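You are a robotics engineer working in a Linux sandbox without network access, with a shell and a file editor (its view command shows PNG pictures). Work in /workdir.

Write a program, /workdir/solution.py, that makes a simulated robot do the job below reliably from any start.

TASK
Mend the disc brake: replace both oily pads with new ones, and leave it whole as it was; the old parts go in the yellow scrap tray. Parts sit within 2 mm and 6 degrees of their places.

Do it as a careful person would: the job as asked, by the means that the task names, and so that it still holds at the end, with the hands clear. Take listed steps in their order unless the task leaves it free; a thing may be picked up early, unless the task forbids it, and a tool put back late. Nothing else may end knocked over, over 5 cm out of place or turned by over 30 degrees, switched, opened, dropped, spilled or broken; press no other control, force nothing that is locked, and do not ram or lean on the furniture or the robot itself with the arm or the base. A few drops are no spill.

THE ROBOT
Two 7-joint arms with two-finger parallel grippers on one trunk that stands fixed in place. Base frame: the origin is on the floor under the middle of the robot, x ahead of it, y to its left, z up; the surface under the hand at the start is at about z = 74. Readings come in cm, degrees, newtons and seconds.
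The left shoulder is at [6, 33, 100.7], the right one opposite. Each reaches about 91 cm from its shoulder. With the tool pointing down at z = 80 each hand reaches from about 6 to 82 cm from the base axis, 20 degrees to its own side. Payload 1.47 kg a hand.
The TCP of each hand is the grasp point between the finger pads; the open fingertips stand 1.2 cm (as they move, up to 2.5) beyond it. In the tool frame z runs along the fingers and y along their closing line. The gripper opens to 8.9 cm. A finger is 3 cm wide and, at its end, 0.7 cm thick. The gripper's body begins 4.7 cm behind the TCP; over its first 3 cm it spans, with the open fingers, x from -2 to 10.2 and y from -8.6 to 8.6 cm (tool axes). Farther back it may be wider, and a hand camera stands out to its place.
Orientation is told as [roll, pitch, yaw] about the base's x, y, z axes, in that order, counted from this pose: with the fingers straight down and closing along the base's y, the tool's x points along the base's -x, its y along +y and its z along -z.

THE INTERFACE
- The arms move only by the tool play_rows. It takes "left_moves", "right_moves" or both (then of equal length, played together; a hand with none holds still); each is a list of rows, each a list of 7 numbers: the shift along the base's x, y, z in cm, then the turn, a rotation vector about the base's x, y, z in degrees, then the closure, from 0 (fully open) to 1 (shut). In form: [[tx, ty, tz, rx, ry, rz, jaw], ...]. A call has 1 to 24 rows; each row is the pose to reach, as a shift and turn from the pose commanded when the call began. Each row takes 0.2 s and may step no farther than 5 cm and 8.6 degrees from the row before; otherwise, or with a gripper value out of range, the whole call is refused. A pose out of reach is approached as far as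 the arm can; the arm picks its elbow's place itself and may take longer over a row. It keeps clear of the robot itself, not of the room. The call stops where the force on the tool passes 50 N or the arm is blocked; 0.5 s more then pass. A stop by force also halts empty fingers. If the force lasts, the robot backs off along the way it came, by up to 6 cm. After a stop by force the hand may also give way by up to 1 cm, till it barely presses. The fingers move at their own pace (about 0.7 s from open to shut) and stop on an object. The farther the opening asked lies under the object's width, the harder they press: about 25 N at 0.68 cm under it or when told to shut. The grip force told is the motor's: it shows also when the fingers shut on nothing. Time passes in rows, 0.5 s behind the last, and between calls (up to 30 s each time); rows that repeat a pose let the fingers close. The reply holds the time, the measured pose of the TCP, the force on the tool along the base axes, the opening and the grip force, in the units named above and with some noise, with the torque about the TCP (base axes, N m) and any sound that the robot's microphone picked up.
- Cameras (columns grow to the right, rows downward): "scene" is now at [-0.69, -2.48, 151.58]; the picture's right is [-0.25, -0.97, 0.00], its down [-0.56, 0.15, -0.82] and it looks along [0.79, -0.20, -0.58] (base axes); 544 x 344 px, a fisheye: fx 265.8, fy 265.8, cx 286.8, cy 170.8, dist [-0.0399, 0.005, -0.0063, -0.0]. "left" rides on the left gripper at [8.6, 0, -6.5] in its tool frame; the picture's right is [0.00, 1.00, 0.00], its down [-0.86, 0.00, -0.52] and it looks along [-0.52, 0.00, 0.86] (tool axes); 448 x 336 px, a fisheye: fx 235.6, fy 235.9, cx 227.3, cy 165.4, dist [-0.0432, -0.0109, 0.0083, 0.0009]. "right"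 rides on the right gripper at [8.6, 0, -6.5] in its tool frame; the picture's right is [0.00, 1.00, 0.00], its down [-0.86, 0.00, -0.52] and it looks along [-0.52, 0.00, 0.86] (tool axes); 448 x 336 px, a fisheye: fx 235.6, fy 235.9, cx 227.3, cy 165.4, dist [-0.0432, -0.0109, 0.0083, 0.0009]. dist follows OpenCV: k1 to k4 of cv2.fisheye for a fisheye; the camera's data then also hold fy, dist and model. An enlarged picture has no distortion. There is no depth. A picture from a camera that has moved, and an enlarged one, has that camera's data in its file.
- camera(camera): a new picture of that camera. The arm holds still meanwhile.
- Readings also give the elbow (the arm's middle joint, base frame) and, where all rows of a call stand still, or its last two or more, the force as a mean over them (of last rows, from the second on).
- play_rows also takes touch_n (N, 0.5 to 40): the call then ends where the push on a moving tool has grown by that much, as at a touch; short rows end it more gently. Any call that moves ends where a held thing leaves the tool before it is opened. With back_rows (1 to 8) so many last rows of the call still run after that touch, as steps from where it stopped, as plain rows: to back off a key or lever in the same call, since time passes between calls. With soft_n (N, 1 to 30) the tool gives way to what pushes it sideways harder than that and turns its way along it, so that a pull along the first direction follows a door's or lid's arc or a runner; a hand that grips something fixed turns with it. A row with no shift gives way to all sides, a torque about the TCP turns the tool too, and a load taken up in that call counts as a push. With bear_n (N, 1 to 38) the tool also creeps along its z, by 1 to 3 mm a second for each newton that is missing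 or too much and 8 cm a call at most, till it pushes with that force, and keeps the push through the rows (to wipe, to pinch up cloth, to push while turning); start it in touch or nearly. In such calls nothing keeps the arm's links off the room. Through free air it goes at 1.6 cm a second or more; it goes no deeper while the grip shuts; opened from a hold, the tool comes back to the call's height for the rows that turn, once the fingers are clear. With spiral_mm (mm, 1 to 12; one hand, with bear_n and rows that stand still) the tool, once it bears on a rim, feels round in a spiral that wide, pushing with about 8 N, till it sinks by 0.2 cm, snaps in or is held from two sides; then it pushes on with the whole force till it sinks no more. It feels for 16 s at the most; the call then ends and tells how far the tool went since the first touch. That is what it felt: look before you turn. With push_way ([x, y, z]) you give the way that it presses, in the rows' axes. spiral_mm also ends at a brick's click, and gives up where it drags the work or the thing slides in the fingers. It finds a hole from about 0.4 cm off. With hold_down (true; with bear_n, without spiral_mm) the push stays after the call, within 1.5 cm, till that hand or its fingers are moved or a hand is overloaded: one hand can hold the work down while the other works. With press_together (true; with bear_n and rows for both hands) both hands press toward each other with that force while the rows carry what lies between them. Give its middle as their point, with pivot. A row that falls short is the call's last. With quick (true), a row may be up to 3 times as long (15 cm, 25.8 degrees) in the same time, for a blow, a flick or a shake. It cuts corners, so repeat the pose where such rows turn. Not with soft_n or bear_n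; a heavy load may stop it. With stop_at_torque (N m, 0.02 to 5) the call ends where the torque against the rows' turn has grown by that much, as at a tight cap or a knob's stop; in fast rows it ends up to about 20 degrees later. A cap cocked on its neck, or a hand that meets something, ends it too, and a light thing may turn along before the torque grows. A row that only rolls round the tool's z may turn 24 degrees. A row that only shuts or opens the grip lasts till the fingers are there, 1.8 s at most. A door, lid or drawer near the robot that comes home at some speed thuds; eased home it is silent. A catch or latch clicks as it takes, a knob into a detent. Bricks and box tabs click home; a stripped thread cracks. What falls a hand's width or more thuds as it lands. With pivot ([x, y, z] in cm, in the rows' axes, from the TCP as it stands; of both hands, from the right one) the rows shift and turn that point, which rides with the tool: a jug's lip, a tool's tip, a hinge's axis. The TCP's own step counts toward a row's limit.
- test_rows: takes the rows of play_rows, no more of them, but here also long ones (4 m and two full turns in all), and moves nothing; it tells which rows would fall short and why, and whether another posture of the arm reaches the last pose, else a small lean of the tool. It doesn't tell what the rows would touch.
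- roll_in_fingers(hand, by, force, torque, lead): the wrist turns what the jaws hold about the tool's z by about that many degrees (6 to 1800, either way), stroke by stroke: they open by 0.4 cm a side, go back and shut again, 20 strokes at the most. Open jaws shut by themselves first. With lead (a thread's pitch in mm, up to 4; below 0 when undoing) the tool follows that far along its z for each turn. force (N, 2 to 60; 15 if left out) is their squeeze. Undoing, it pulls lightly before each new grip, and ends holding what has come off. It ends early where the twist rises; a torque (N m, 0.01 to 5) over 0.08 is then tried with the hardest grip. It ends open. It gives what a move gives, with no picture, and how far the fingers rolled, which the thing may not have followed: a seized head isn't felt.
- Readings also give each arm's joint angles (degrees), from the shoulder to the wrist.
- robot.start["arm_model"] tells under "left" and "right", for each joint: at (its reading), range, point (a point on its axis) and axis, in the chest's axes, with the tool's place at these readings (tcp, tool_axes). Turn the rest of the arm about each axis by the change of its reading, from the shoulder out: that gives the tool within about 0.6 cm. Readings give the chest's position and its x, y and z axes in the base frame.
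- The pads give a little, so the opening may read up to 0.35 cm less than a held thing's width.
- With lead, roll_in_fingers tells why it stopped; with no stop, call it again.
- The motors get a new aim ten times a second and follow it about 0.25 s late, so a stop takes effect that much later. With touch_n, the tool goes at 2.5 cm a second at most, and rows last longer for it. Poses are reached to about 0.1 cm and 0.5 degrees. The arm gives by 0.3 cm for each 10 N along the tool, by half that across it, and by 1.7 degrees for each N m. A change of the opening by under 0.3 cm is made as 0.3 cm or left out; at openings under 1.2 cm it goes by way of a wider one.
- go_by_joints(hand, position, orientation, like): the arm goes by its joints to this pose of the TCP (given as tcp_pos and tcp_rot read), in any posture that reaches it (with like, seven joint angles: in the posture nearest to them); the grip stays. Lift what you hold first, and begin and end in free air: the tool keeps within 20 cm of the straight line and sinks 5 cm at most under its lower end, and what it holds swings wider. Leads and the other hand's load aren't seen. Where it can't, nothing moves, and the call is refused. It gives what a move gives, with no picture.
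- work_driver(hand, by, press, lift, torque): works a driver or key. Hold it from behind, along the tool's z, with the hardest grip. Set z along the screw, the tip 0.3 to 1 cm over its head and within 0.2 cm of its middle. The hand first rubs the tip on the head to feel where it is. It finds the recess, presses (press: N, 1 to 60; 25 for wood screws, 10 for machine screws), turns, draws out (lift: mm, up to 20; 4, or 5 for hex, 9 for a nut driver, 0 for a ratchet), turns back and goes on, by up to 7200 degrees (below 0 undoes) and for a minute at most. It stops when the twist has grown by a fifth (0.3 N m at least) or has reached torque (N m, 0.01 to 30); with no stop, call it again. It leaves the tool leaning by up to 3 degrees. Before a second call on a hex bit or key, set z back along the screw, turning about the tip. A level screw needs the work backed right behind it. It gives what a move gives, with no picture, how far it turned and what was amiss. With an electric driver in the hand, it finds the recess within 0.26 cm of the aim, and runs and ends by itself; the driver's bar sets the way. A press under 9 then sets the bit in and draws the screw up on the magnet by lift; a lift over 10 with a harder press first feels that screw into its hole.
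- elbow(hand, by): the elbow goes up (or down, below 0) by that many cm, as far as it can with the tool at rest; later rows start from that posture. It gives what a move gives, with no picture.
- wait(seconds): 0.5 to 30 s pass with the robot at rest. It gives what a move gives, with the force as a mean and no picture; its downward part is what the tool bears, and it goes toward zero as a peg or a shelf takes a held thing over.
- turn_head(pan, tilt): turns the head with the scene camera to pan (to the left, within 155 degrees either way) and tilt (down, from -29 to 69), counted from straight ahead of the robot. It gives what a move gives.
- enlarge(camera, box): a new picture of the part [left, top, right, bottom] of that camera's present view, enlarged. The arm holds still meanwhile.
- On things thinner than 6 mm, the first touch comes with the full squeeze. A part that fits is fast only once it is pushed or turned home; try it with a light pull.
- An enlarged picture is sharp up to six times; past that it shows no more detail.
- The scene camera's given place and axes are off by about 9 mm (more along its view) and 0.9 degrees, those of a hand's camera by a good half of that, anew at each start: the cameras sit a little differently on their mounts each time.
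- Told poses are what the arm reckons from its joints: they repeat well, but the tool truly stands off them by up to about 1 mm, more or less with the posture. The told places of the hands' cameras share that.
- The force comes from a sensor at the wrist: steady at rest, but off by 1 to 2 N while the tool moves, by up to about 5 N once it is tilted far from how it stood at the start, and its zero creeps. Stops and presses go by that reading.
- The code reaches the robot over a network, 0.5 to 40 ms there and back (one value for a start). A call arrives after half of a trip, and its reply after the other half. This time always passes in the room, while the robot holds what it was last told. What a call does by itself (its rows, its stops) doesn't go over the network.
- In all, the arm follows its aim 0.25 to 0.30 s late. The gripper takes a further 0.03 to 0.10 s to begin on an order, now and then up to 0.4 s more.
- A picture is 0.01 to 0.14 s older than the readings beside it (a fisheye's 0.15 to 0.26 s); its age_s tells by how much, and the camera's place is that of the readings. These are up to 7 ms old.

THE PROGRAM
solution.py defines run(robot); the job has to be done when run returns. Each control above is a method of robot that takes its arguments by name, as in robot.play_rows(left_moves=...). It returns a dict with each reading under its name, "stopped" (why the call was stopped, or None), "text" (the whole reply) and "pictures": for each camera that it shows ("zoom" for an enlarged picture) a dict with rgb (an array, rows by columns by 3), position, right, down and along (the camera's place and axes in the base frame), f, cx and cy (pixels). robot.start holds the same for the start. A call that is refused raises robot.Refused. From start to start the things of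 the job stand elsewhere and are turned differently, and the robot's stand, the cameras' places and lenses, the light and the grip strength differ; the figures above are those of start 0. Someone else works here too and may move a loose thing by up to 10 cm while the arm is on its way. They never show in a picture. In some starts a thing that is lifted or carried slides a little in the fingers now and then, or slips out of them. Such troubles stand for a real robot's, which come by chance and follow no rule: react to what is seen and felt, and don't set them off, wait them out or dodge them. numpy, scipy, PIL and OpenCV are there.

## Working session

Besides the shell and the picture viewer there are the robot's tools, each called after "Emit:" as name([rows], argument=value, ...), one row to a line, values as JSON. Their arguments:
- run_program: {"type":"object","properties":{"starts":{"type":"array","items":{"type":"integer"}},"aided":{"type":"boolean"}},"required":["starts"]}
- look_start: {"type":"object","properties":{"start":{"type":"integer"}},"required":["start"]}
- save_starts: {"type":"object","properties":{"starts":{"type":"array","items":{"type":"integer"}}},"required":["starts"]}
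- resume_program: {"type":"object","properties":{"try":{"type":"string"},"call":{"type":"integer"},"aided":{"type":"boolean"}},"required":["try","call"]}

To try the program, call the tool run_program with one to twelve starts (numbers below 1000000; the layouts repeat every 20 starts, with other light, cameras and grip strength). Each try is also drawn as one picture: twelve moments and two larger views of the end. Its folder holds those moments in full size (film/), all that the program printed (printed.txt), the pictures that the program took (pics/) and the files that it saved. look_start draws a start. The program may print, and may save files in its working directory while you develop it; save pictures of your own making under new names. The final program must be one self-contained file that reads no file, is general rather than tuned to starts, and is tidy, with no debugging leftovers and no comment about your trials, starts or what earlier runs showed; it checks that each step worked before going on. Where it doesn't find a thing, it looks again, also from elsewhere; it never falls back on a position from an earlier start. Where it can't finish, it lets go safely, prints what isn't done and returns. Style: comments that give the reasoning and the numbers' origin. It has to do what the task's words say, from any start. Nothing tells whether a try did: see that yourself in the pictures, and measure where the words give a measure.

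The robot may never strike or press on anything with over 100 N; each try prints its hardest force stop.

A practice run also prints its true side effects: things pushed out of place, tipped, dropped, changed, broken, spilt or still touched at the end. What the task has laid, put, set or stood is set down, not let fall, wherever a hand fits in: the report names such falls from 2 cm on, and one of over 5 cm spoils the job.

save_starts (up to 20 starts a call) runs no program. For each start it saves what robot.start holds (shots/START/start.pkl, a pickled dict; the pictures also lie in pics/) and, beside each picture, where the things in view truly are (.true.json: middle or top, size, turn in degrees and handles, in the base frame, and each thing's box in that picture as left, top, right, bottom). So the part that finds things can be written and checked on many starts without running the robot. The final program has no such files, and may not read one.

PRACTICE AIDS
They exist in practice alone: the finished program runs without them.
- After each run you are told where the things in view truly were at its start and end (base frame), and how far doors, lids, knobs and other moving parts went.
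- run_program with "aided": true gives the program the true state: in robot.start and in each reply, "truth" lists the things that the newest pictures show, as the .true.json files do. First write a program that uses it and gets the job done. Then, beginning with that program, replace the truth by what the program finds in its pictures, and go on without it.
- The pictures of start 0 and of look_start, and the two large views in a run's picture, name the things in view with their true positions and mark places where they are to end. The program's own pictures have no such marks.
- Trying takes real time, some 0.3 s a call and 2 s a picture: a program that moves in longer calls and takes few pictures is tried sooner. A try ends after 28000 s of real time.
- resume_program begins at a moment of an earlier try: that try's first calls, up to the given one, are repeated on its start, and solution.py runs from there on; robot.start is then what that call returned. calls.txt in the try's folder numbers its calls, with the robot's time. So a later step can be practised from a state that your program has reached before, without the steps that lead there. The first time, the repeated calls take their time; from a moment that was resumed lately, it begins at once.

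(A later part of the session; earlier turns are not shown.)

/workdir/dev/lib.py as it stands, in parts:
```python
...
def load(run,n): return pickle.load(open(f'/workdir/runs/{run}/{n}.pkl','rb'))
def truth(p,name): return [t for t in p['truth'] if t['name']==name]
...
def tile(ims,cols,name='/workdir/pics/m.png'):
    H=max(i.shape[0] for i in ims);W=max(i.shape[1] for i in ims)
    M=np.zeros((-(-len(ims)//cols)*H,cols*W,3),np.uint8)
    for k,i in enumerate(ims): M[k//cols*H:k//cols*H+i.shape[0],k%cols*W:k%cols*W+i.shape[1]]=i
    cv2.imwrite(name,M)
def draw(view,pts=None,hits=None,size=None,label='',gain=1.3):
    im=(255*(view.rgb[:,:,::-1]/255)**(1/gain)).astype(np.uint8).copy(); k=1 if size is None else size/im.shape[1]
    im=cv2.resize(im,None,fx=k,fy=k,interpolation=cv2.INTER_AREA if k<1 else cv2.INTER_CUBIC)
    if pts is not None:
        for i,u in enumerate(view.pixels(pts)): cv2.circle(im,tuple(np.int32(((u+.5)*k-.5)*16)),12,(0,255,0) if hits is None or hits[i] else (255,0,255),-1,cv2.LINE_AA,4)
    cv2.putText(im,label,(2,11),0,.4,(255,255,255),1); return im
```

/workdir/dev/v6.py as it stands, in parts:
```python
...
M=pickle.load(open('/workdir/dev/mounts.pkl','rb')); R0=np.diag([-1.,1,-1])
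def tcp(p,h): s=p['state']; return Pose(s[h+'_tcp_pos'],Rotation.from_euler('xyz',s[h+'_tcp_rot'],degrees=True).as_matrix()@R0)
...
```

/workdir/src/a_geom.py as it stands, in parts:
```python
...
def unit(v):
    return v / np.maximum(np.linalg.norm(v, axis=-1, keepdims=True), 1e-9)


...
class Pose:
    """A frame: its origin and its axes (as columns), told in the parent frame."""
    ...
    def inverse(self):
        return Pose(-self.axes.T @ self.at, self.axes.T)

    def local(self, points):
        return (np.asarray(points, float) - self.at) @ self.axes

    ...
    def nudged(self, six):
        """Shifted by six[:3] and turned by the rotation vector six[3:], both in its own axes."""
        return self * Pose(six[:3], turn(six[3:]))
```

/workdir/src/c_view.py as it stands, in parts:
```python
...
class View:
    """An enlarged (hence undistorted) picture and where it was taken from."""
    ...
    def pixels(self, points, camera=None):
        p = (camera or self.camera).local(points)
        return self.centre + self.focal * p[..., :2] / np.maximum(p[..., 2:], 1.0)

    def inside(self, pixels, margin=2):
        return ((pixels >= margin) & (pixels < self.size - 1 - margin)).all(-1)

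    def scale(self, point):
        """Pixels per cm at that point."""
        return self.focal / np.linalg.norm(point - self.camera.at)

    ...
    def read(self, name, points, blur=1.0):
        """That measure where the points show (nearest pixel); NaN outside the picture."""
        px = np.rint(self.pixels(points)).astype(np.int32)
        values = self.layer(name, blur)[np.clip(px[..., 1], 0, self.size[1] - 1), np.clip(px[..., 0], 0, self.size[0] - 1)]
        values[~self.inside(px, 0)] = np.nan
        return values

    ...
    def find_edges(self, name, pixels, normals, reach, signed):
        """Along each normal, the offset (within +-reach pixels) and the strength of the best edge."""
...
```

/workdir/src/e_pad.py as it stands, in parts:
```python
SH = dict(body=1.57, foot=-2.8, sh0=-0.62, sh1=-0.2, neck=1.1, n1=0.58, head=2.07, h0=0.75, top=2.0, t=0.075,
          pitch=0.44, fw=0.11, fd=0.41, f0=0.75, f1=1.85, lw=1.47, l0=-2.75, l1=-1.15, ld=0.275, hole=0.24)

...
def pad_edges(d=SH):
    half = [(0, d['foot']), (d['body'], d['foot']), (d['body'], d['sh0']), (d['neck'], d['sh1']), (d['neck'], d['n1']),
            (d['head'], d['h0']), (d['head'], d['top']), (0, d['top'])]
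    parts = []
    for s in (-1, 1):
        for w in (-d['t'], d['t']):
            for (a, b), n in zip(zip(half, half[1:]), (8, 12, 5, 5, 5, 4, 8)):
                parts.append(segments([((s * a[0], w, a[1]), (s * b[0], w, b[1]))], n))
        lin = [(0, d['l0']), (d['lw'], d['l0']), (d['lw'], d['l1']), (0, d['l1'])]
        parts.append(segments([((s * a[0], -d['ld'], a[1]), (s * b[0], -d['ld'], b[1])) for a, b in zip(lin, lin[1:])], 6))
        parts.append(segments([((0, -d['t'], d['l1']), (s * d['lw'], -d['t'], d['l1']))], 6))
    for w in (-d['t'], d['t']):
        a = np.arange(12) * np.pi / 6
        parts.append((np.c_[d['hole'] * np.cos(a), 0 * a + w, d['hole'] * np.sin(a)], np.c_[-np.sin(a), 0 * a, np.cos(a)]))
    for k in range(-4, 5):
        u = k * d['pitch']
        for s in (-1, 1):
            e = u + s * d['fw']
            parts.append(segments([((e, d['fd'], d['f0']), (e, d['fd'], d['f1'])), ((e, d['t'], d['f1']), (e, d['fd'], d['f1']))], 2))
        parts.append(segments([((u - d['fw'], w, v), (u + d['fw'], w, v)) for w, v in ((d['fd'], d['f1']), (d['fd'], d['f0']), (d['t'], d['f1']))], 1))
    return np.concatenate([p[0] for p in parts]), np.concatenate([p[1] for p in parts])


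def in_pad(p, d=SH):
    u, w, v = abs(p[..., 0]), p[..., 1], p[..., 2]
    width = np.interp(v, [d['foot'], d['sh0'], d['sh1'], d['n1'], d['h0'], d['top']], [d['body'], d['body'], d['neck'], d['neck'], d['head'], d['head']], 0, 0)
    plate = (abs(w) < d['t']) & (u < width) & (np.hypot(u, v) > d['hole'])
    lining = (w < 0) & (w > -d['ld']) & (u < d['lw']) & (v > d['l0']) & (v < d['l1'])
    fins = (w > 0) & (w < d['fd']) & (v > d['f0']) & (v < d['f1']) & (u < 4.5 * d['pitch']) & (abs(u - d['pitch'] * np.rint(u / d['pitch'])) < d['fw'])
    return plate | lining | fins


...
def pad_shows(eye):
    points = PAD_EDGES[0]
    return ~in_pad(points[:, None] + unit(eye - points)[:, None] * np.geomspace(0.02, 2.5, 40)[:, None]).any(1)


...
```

```bash
cd /workdir; cat dev/v6.py dev/v1.py dev/show.py; ls runs/015_start20 | head -80; cat runs/015_start21/log.txt | head -70
```

```text
exec(open('/workdir/dev/lib.py').read())
M=pickle.load(open('/workdir/dev/mounts.pkl','rb')); R0=np.diag([-1.,1,-1])
def tcp(p,h): s=p['state']; return Pose(s[h+'_tcp_pos'],Rotation.from_euler('xyz',s[h+'_tcp_rot'],degrees=True).as_matrix()@R0)
def held(r,n,fins_away,xoff):
    p=load(r,n); v=View(p,M[r,'left'][2]); T=tcp(p,'left')
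    ax=np.array([[0,1,0],[-1,0,0],[0,0,-1]]).T if fins_away else np.array([[0,-1,0],[1,0,0],[0,0,-1]]).T
    ax=ax*[np.linalg.det(ax),1,1]
    poses=[T*Pose([xoff,0,1.45],turn(Y,a))*Pose([0,0,.75],ax) for a in span(12,3)]
    sh=grid(span(.5,.1),span(.15,.05),span(.6,.1)+.3)@T.axes.T
    f=search_pad([v],poses,sh,.08); P,shows,hits=fit_pad([v],f[0][1],[.3,.3,.3,5,2,2])
    return v,T,P,shows[0],hits[0],f[0][0],p
if __name__=='__main__':
  ims=[]; keep=[]
  for r in RUNS:
    s=r[9:]
    for n,fa,xo in (('lift1',1,0),('hover1_z',1,0),('lift-1',0,-1),('hover-1_z',0,-1),('oldheld1',1,-1),('oldheld-1',0,-1)):
        try: t=time.time(); v,T,P,sh,hit,sc,p=held(r,n,fa,xo)
        except FileNotFoundError: continue
        I=T.inverse()*P; keep.append((r,n,P.at,P.axes,hit.mean()))
        if 'old' not in n: s+=' | %5.2f %5.2f %4.2f %4.1f %.2f %.2f'%(*I([0,0,-2.8]),np.degrees(np.arcsin(I.axes[0,2])),sc,hit.mean())
        if r in('015_start37',): ims.append(draw(v,P(PAD_EDGES[0][sh]),hit,500,n))
    print(s)
  tile(ims,3); print(time.time()-t); pickle.dump(keep,open('/workdir/dev/pads.pkl','wb'))
exec(open('/workdir/dev/lib.py').read())
out={}
for r in RUNS:
    C=np.array(truth(load(r,'scene'),'brake caliper')[0]['centre']); s=r[4:]
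    for h in('right','left'):
        t=time.time(); views=[View(load(r,f'{h}{i}')) for i in range(5)]
        pose,mount,q=calibrate(views,upright(C[0]+.8,C[1]-.6,75.9,2)); out[r,h]=(pose.at,pose.axes,mount)
        s+=f' | {(pose.at-C*[1,1,0]).round(2)} {yawof(pose):.2f} {mount.round(2)} {min(q):.2f}'
    print(s,'%.1fs'%(time.time()-t))
pickle.dump(out,open('/workdir/dev/mounts.pkl','wb'))
import sys; sys.path.insert(0,'/workdir/dev')
from cal import *
def sheet(runs,names,size=250,out='/workdir/pics/m.png'):
    ims=[]
    for r in runs:
        for n in names:
            try: im=load(r,n)['rgb'][:,:,::-1].copy()
            except FileNotFoundError: im=np.zeros((448,448,3),np.uint8)
            im=cv2.resize(im,(size,size),interpolation=cv2.INTER_AREA); cv2.putText(im,r[4:]+' '+n,(2,10),0,.35,(0,255,0),1); ims.append(im)
    tile(ims,len(names),out)
if __name__=='__main__': sheet(sys.argv[1].split(','),sys.argv[2].split(','),int(sys.argv[3]) if len(sys.argv)>3 else 250)
calls.txt
film
film.png
grip1.pkl
left0.pkl
left1.pkl
left2.pkl
left3.pkl
left4.pkl
lift1.pkl
log.txt
new1.pkl
old-1.pkl
old-1_z.pkl
old1.pkl
old1_z.pkl
oldheld-1.pkl
oldheld1.pkl
pics
pin_half0.pkl
pin_out.pkl
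prehold.pkl
prepin.pkl
prepin_z.pkl
printed.txt
right0.pkl
right1.pkl
right2.pkl
right3.pkl
right4.pkl
scene.pkl
solution.py
stands.pkl
tray-1.pkl
tray1.pkl
tray_end.pkl
station  l [  53  -21  -42  126  -15   70 -161] -> [  25  -29  -21  130  -10   77 -126] dq 0 err [-0.03 -0.01 -0.02]  1.6s
station  r [  29   -6    0  115    0   70 -150] -> [  25  -29  -21  130  -10   77 -125] dq 0 err [-0.06 -0.09 -0.08]  1.4s
station cal r [  25  -29  -21  130  -10   77 -125] -> [ 58  29 -20  77  10  74 -52] dq 3 err [ 0.03 -0.11 -0.  ]  4.3s
station cal1 r [ 58  32 -19  84  11  65 -53] -> [  61   27  -22   92   11   62 -123] dq 1 err [-0.01 -0.   -0.03]  2.2s
station cal2 r [  61   27  -22   92   11   62 -123] -> [ 60  34 -26  82  15  67  12] dq 3 err [0.08 0.04 0.06]  3.5s
station cal3 r [ 60  34 -26  82  15  67  12] -> [ 74  18 -25 110  -8  41 -33] dq 1 err [0.01 0.06 0.07]  1.7s
station cal4 r [ 74  19 -25 110  -8  41 -33] -> [ 54  17 -21 110  35  45 -79] dq 1 err [ 0.02 -0.02 -0.01]  1.7s
station cal l [  25  -29  -21  130  -10   77 -126] -> [ 52  11 -21 103   4  66 -60] dq 2 err [-0.02  0.08 -0.03]  2.8s
station cal1 l [ 51  14 -20 109   6  57 -62] -> [  54   10  -23  115    4   55 -131] dq 1 err [0.02 0.06 0.06]  2.1s
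station cal2 l [  54   10  -23  115    4   55 -131] -> [ 53  17 -26 106   8  58   3] dq 2 err [0.03 0.08 0.05]  3.5s
station cal3 l [ 53  17 -26 106   8  58   3] -> [ 57   0 -19 132 -19  34 -37] dq 4 err [ 0.01 -0.03  0.02]  1.6s
station cal4 l [ 57   0 -19 132 -19  34 -36] -> [ 43   5 -24 124  31  47 -91] dq 0 err [ 0.01 -0.    0.  ]  1.9s
station prehold l [  34    0  -30  127   28   54 -103] -> [ 47 -16 -17 148 -45  27 -67] dq 2 err [-0.06 -0.08  0.03]  2.2s
touch l [45.57, 11.49, 78.91] F [-0.7, 0.2, 1.7] w 0.0 g 22.7 stopped in row 
hold l [45.57, 11.51, 78.86] F [-6.2, 4.6, 20.1] w 0.0 g 23.0  
 J hold l [ 41  11 -15 141 -91   9 -20]
grip pin r [50.49, 2.99, 83.61] F [-1.2, -1.2, 0.4] w 1.09 g 27.6  
 J grip r [ 49  23 -17 114  48  37 -92]
pull1 r [50.49, 1.92, 83.65] F [1.2, 4.7, 0.4] w 1.09 g 27.6  
head [ 0.  -3.3 82.4] 90
roll r [51.16, 2.15, 83.55] F [0.0, 0.0, 0.6] w 2.18 g 0.0  
regrip r [51.06, 2.22, 83.36] F [0.5, -0.7, 0.3] w 0.95 g 27.6  
pull2 r [51.07, -1.36, 83.26] F [0.1, -0.5, 0.7] w 0.95 g 28.7  ['heard: pop']
  HELD pull2 63.5 right pad pin [ 2.48 -0.02  2.4 ] 90 w 0.95
 J out r [ 33  38 -15  90  44  78 -82]
 J park r [  27   -8  -29  146   28   45 -113]
station old l [ 43 -19 -15 151 -45  26 -70] -> [ 51  11 -21 106   4  62 -62] dq 2 err [ 0.01 -0.08  0.07]  1.8s
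grip old l [50.56, 5.46, 84.48] F [-0.9, -0.3, -0.3] w 4.15 g 28.1  
 J old l [ 49  19 -18 113   8  47 -63]
  HELD lift old 76.3 left oily pad [-0.87 -0.02  2.53] 1 w 4.15
 J tray l [  37   33    1  109   80   33 -121]
  laid [([50.6, 7.4, 81.9], 0), ([49.5, -12.1, 75.6], 95)]
grip old l [50.54, 6.4, 84.54] F [-0.4, 0.2, 0.1] w 4.15 g 27.6  
 J old l [ 47  18 -17 115   7  47 -64]
  HELD lift old 89.4 left oily pad [-0.98  0.04  2.68] 0 w 4.15
 J tray l [  33   29    0  115   81   35 -126]
  laid [([49.6, -7.1, 75.6], 85), ([49.5, -12.1, 75.6], 95)]
station new l [  34   15   -1  117   67   39 -108] -> [ 27   0 -15 123   0  56 -78] dq 8 err [-0.02  0.03  0.05]  2.2s
grip new l [50.56, 23.95, 79.94] F [-0.5, -0.2, 0.0] w 4.15 g 27.9  
  HELD look 103.0 left new silver pad [-0.05 -0.04  2.64] 2 w 4.15
seat l [50.55, 7.4, 85.6] F [1.6, -3.6, -2.3] w 4.15 g 27.6 stopped in row 
torque [-0.06, -0.05, -0.01]
 J seat l [ 33  16  -4 116   1  48 -60]
  seated [([0.0, 0.5, 81.9], 0), ([-0.1, 11.0, 77.3], 1)]
station new l [ 33  10  -3 111   0  57 -60] -> [ 40   2 -21 120   1  57 -72] dq 2 err [-0.05  0.02  0.02]  1.2s
grip new l [50.51, 17.06, 79.89] F [-0.1, -0.1, -0.1] w 4.15 g 27.9  
  HELD look 119.9 left new silver pad [-0.84  0.01  2.59] 1 w 4.15
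seat l [50.64, 5.36, 86.51] F [-0.7, 0.5, 0.1] w 4.15 g 27.3 stopped in row 
torque [0.07, -0.04, -0.01]
 J seat l [ 46  17 -15 112   6  50 -62]
  seated [([0.0, 0.5, 81.9], 0), ([0.0, -0.5, 81.9], 0)]
station sideview l [ 46  12 -15 107   3  60 -61] -> [  58  -11  -21  132   -4   57 -100] dq 2 err [-0.03 -0.01 -0.06]  1.5s
 J front r [ 33  38 -14  90  43  78 -82]
in1 r [51.15, 0.87, 83.31] F [0.6, -0.9, 0.7] w 0.95 g 27.7 stopped in row 
rest r [51.16, 0.85, 83.31] F [0.1, -0.7, 0.7] w 0.95 g 27.7  
in1 r [51.13, 1.7, 83.3] F [0.1, -3.6, 1.1] w 0.95 g 27.5  
rest r [51.14, 1.7, 83.3] F [-0.2, -3.6, 1.2] w 0.95 g 28.1  
in1 r [51.14, 1.75, 83.3] F [-0.7, -4.9, 1.5] w 0.95 g 28.1  
rest r [51.14, 1.75, 83.3] F [-0.6, -4.8, 1.6] w 0.95 g 27.8  
in1 r [51.13, 1.8, 83.31] F [-1.3, -6.4, 1.8] w 0.95 g 28.2  
rest r [51.13, 1.81, 83.31] F [-1.3, -6.0, 1.8] w 0.95 g 28.3  
pin [ 0.  -1.8 82.3]
pin [ 0.  -1.8 82.3]
station pliers r [ 57  25 -21  91  10  65 -56] -> [  60   27  -24   90   12   64 -146] dq 1 err [0.   0.04 0.02]  3.5s
near r [50.6, 6.1, 82.62] F [-0.2, -1.0, 0.5] w 6.63 g 0.6  
squeeze r [50.59, 6.7, 82.82] F [-1.3, -1.4, 4.4] w 4.9 g 28.1  ['heard: snap']
squeezed r [50.59, 6.7, 82.82] F [-1.5, -1.7, 4.7] w 4.9 g 27.9  
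```

View /workdir/start0/pics/000_scene.png

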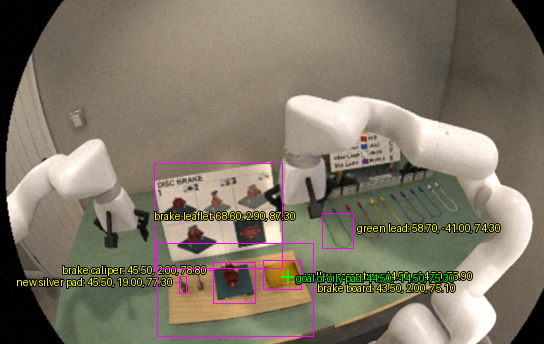

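```bash
cd /workdir; python3 - <<'E'
exec(open('dev/lib.py').read())
r='015_start37'
ims=[draw(View(load(r,n)),size=400,label=n) for n in 'scene stands new1 new-1 lift1 hover-1_z enter1 seated1_z seated-1_z pinR_z pinL_z end_z'.split()]
tile(ims,4)
E
```

```text
(no output)
```

View /workdir/pics/m.png

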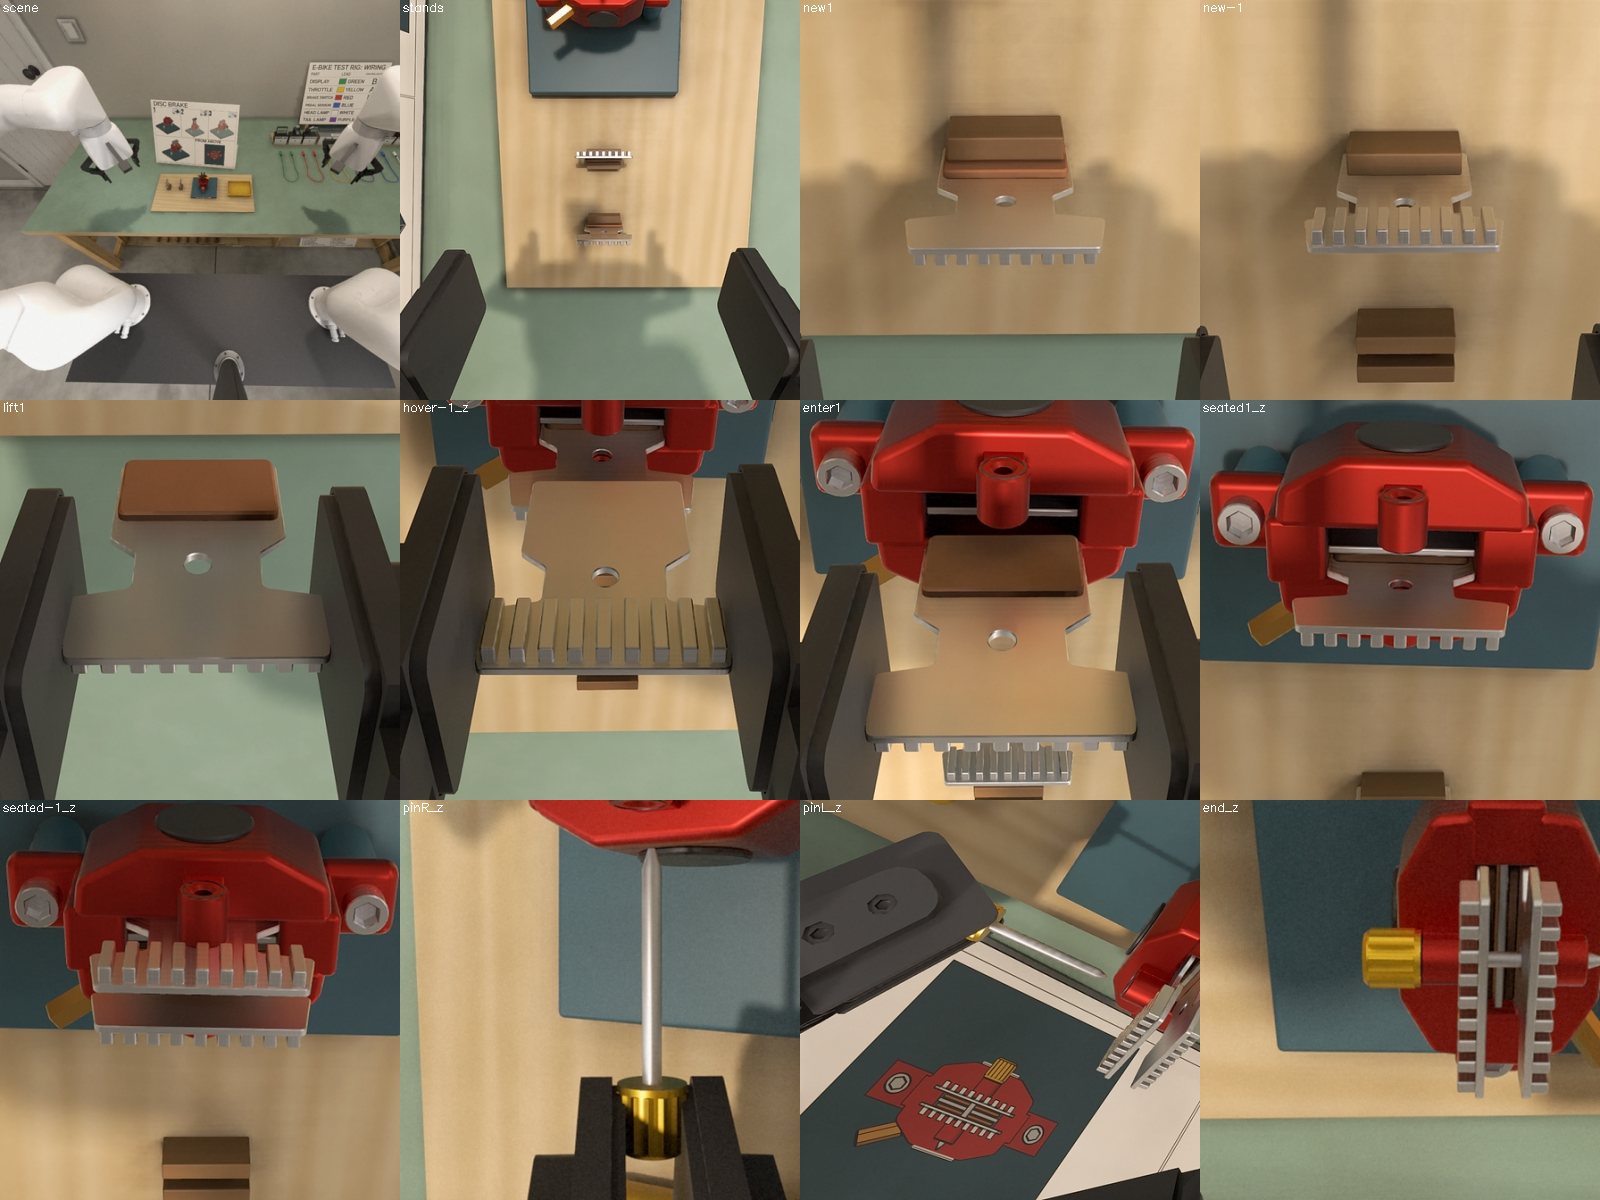

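```bash
cd /workdir; cat > dev/v7.py <<'E'
exec(open('/workdir/dev/v6.py').read().split("if __name__")[0])
K=[k for k in pickle.load(open('/workdir/dev/pads.pkl','rb')) if k[4]>.5 and k[1] in('lift1','lift-1','hover1_z','hover-1_z')]
obs=[]
SH.update(f0=.95,lw=1.5)
for r,n,at,ax,_ in K[::2]+K[1::4]:
    p=load(r,n); obs.append([View(p,M[r,'left'][2]),Pose(at,ax),tcp(p,'left'),n,r])
print(len(obs))
keys=list(SH)
def edges(x): return pad_edges(dict(zip(keys,x)))
x=np.array([SH[k] for k in keys]); x0=x.copy()
for it,reach in enumerate([.12,.12,.1,.08,.08,.06,.05,.04,.04,.03]):
    SH.update(zip(keys,x)); PAD_EDGES=edges(x); dE=[(edges(x+1e-3*e)[0]-PAD_EDGES[0])/1e-3 for e in np.eye(len(x))]
    H=np.eye(len(x))/.1**2; g=(x-x0)/.1**2; loc=[]; tot=[]
    c=np.zeros(len(x)); c[keys.index('top')]=1; c[keys.index('foot')]=-1; H+=np.outer(c,c)*1e6; g+=c*1e6*(c@x-4.8)
    for o in obs:
        v,P,T=o[:3]; sh=pad_shows(P.local(v.camera.at)); pts=PAD_EDGES[0][sh]; px=v.pixels(P(pts))
        nrm=unit(v.pixels(P(pts+.02*PAD_EDGES[1][sh]))-px)[:,::-1]*[1,-1]; rp=max(2,reach*v.scale(P.at))
        off,st=v.find_edges('any',px,nrm,rp,False); w=v.inside(px,4)*np.clip(st/FAINT_EDGE-.5,0,1)/np.hypot(max(.7,rp/3),off)
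        Js=np.array([((v.pixels(P(pts+1e-3*d[sh]))-px)*nrm).sum(1)/1e-3 for d in dE]).T*w[:,None]
        Jp=np.array([((v.pixels(P.nudged(1e-3*e)(pts))-px)*nrm).sum(1)/1e-3 for e in np.eye(6)]).T*w[:,None]
        pri=lambda Q:np.r_[(T.inverse()*Q).axes[[0,2],0]*57.3/.5,(T.inverse()*Q).at[1]/.1]
        Jq=np.array([(pri(P.nudged(1e-3*e))-pri(P))/1e-3 for e in np.eye(6)]).T
        r_=np.r_[-off*w,pri(P)]; Jp=np.r_[Jp,Jq]; Js=np.r_[Js,np.zeros((3,len(x)))]
        A=np.linalg.inv(Jp.T@Jp+np.eye(6)*.1); B=Js.T@Jp
        H+=Js.T@Js-B@A@B.T; g+=Js.T@r_-B@A@Jp.T@r_; loc.append((A,B,Jp.T@r_)); tot.append(((abs(off)<1.2)&(st>.016)).mean()); o[5:]=[sh,(abs(off)<1.2)&(st>.016)]
    dx=-np.linalg.solve(H,g); x=x+dx
    for o,(A,B,gp) in zip(obs,loc): o[1]=o[1].nudged(-A@(gp+B.T@dx))
    print(it,'%.3f'%np.mean(tot))
print({k:round(float(a),3) for k,a in zip(keys,x)})
for n in('lift1','lift-1','hover1_z','hover-1_z'):
    I=[(o[2].inverse()*o[1]) for o in obs if o[3]==n]
    print(n,np.median([[*i([0,0,SH['foot']]),np.degrees(np.arcsin(i.axes[0,2]))] for i in I],0),len(I))
ims=[]
for n in('lift1','lift-1'):
    o=[o for o in obs if o[3]==n][-1]; ims.append(draw(o[0],o[1](PAD_EDGES[0][o[5]]),o[6],800,n+o[4]))
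tile(ims,2)
E
python3 dev/v7.py
```

```text
45
0 0.525
1 0.685
2 0.657
3 0.688
4 0.667
5 0.676
6 0.646
7 0.662
8 0.673
9 0.691
{'body': 1.515, 'foot': -2.867, 'sh0': -0.677, 'sh1': -0.216, 'neck': 1.035, 'n1': 0.551, 'head': 1.917, 'h0': 0.711, 'top': 1.933, 't': 0.0, 'pitch': 0.419, 'fw': 0.1, 'fd': 0.359, 'f0': 0.872, 'f1': 1.87, 'lw': 1.503, 'l0': -3.174, 'l1': -1.174, 'ld': -0.01, 'hole': 0.228}
lift1 [ 0.355 -0.019  4.635  2.054] 12
lift-1 [-0.622 -0.007  4.621  4.261] 15
hover1_z [0.324 0.025 4.638 2.21 ] 13
hover-1_z [-0.647 -0.073  4.674  4.188] 5
```

View /workdir/pics/m.png

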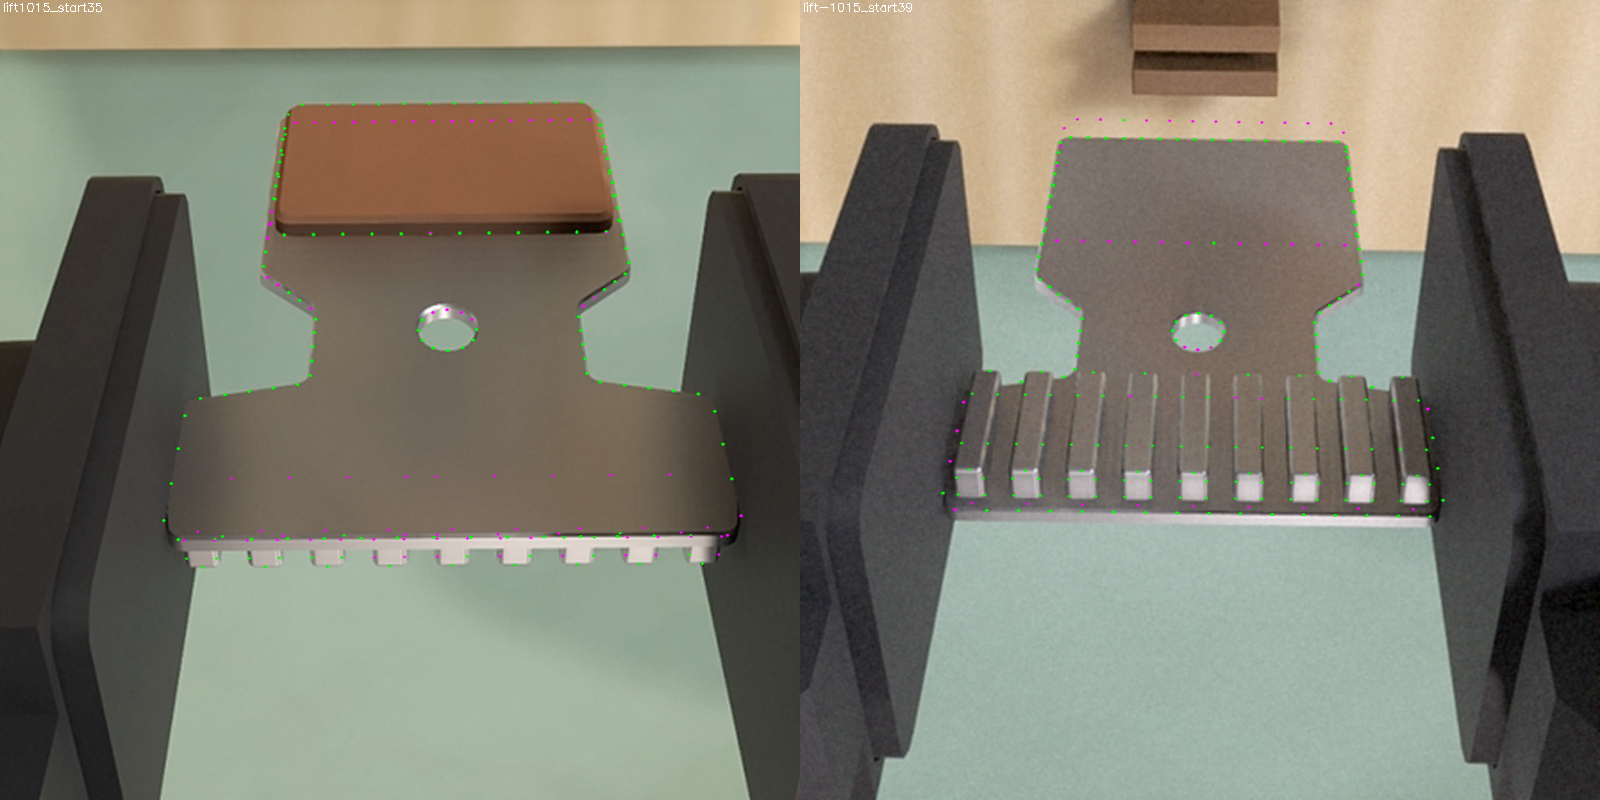

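```bash
cd /workdir; cat > dev/w.py <<'E'
def warp(v,origin,ex,ey,hx,hy,ppc=200,step=.5,gain=1.5):
    a=np.arange(-hx*ppc,hx*ppc)/ppc; b=np.arange(hy*ppc,-hy*ppc,-1)/ppc
    P=np.array(origin)+a[None,:,None]*np.array(ex)+b[:,None,None]*np.array(ey); u=v.pixels(P).astype(np.float32)
    im=cv2.remap((255*(v.rgb[:,:,::-1]/255)**(1/gain)).astype(np.uint8),u[...,0],u[...,1],cv2.INTER_CUBIC); o=im.copy()
    for t in np.arange(-10,10,step):
        c=int(round((t+hx)*ppc)); r=int(round((hy-t)*ppc))
        cv2.line(o,(c,0),(c,9999),(0,255,0),1); cv2.line(o,(0,r),(9999,r),(0,255,0),1)
        cv2.putText(im,'%.1f'%t,(c+2,12),0,.4,(255,255,0),1); cv2.putText(im,'%.1f'%t,(2,r-2),0,.4,(255,255,0),1)
    return cv2.addWeighted(im,.75,o,.25,0)
E
python3 - <<'E'
exec(open('dev/lib.py').read()); exec(open('dev/w.py').read())
M=pickle.load(open('dev/mounts.pkl','rb'))
ims=[]
for r in('015_start37','015_start35'):
    p=load(r,'end_z'); v=View(p,M[r,'right'][2]); C=np.array(truth(p,'brake caliper')[0]['centre']); print(C,v.camera.at,[ (t['centre'],t['size']) for t in truth(p,'new silver pad')])
    ims.append(warp(v,[C[0],C[1],84.3],X,Y,2.6,1.3,300))
tile(ims,1)
E
```

```text
[55.6 11.7 78.8] [47.644 10.794 98.865] [([55.6, 12.1, 81.9], [0.7, 4.2, 4.8]), ([55.5, 11.2, 81.9], [0.7, 4.2, 4.8])]
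[45.6  6.8 78.8] [37.287  5.916 98.919] [([45.6, 7.2, 81.9], [0.7, 4.2, 4.8]), ([45.6, 6.3, 81.9], [0.7, 4.2, 4.8])]
```

View /workdir/pics/m.png

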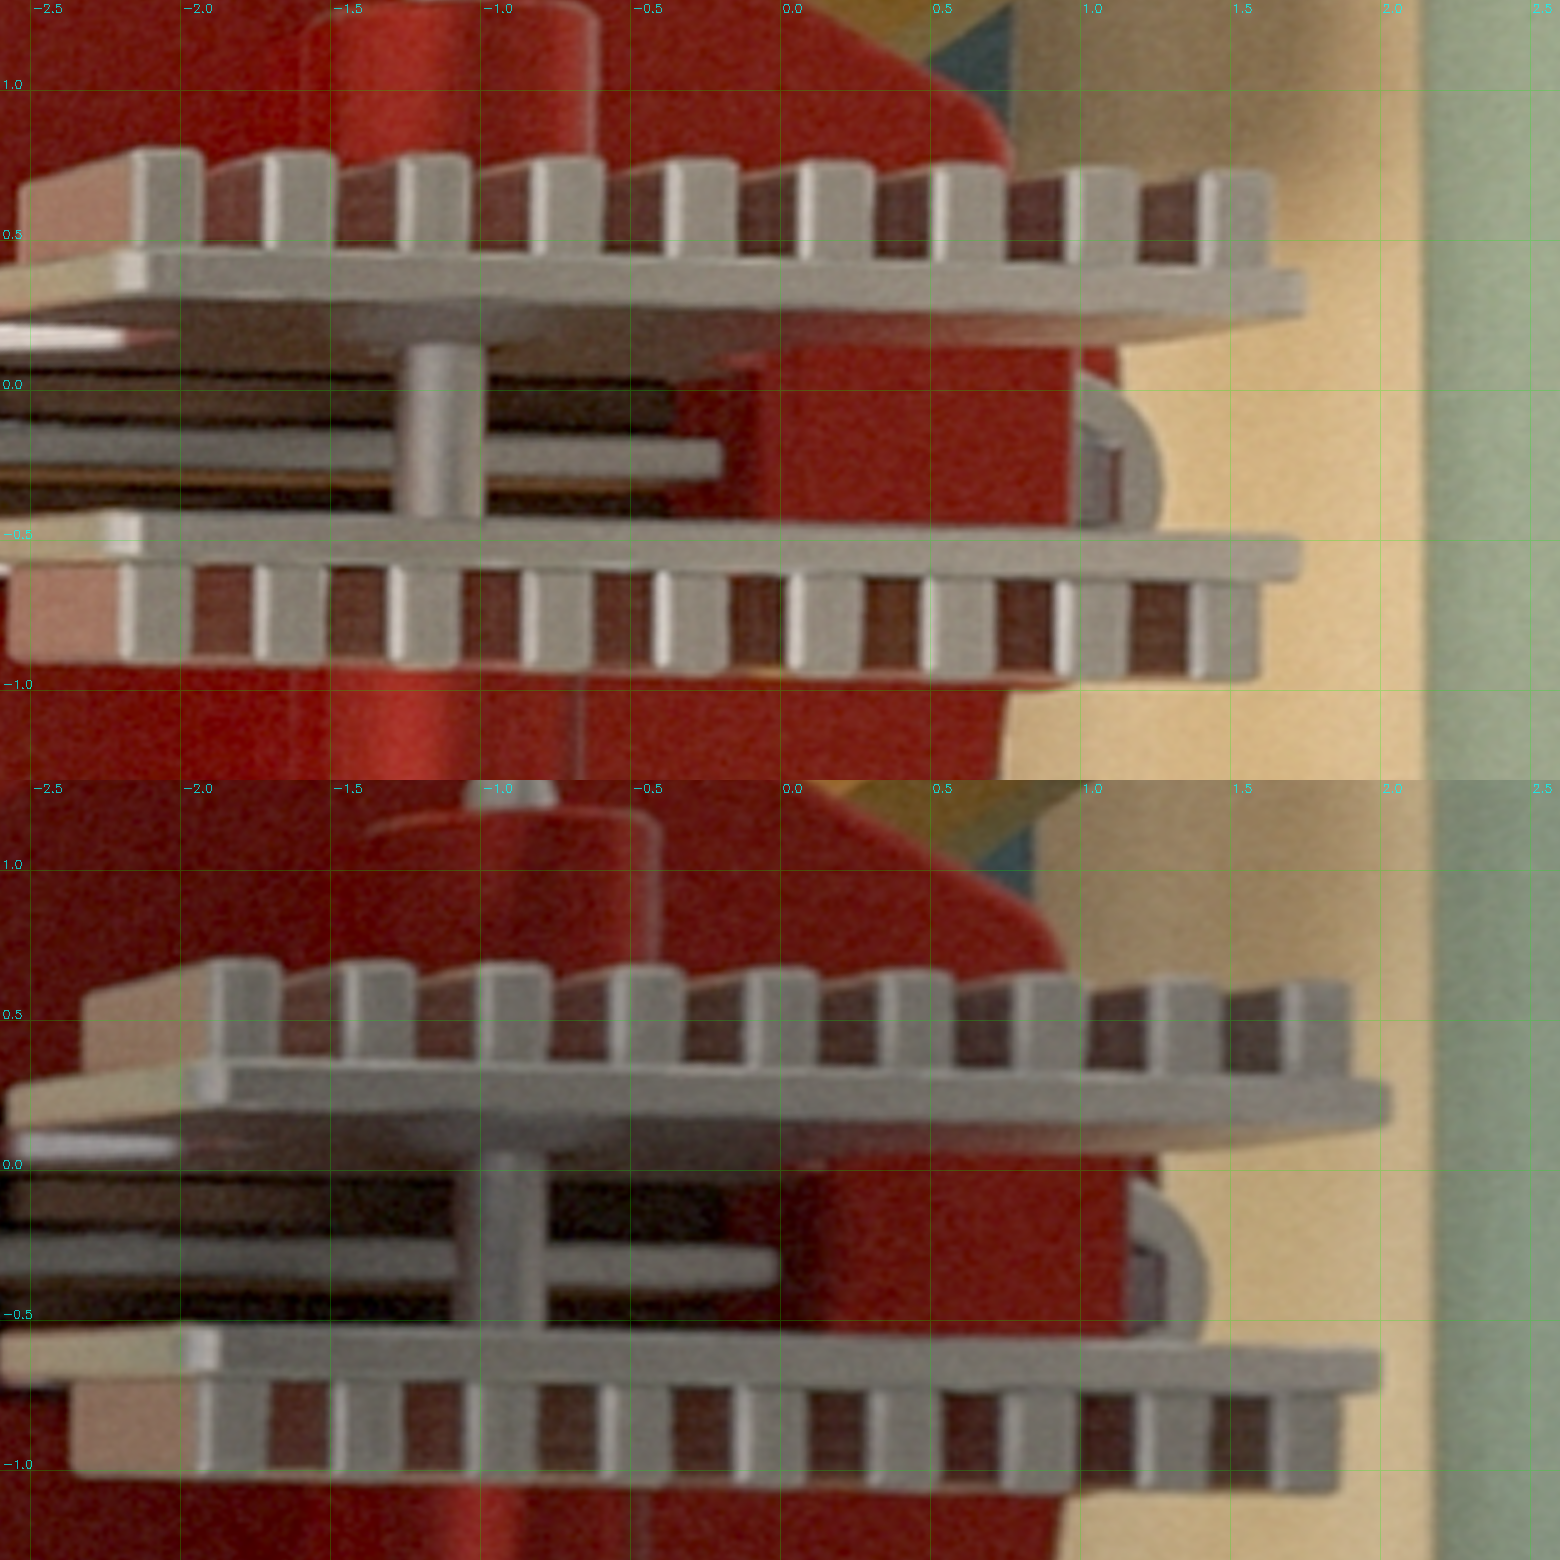

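```bash
cd /workdir; python3 - <<'E'
import re
s=open('src/e_pad.py').read()
s=s.replace("head=2.07, h0=0.75, top=2.0","head=2.07, head2=2.0, h0=0.75, top=2.0").replace("(d['head'], d['top']), (0, d['top'])","(d['head2'], d['top']), (0, d['top'])").replace("d['head'], d['head']], 0, 0)","d['head'], d['head2']], 0, 0)")
s=s.replace("pitch=0.44, fw=0.11, fd=0.41, f0=0.75, f1=1.85, lw=1.47","pitch=0.45, fw=0.12, fd=0.42, f0=0.9, f1=1.9, lw=1.5")
open('src/e_pad.py','w').write(s)
s=open('dev/v7.py').read()
s=s.replace("SH.update(f0=.95,lw=1.5)\n","")
s=s.replace("obs.append([View(p,M[r,'left'][2]),Pose(at,ax),tcp(p,'left'),n,r])","obs.append([View(p,M[r,'left'][2]),Pose(at,ax),tcp(p,'left'),n,r]); TR[r,n]=np.array(max(truth(p,'new silver pad'),key=lambda t:t['centre'][2])['centre'])").replace("obs=[]","obs=[]; TR={}")
s=s.replace("H=np.eye(len(x))/.1**2; g=(x-x0)/.1**2;","sp=np.array([1e-4 if k in('t','fd','ld','pitch') else .03 for k in keys]); H=np.diag(1/sp**2); g=(x-x0)/sp**2;")
s=s.replace("(T.inverse()*Q).at[1]/.1]","(T.inverse()*Q).at[1]/.1,(Q([0,.075,-.4])-TR[o[4],o[3]])/.03,Q.axes[1,2]*57.3/.3]").replace("np.zeros((3,len(x)))","np.zeros((7,len(x)))")
s=s.replace("[.12,.12,.1,.08,.08,.06,.05,.04,.04,.03]","[.08,.07,.06,.06,.05,.05,.04,.04,.04,.03,.03]")
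open('dev/v7.py','w').write(s)
E
python3 dev/v6.py >/dev/null; python3 dev/v7.py
```

```text
46
0 0.594
1 0.724
2 0.748
3 0.754
4 0.775
5 0.784
6 0.799
7 0.805
8 0.810
9 0.820
10 0.825
{'body': 1.583, 'foot': -2.843, 'sh0': -0.658, 'sh1': -0.254, 'neck': 1.091, 'n1': 0.561, 'head': 2.044, 'head2': 2.009, 'h0': 0.736, 'top': 1.957, 't': 0.075, 'pitch': 0.45, 'fw': 0.106, 'fd': 0.42, 'f0': 0.823, 'f1': 1.839, 'lw': 1.503, 'l0': -2.796, 'l1': -1.127, 'ld': 0.275, 'hole': 0.241}
lift1 [-0.003 -0.016  5.014 -0.754] 16
lift-1 [-1.113 -0.021  5.04   1.181] 4
hover1_z [ 0.004  0.008  5.005 -0.779] 15
hover-1_z [-1.024 -0.022  5.087  1.242] 11
```

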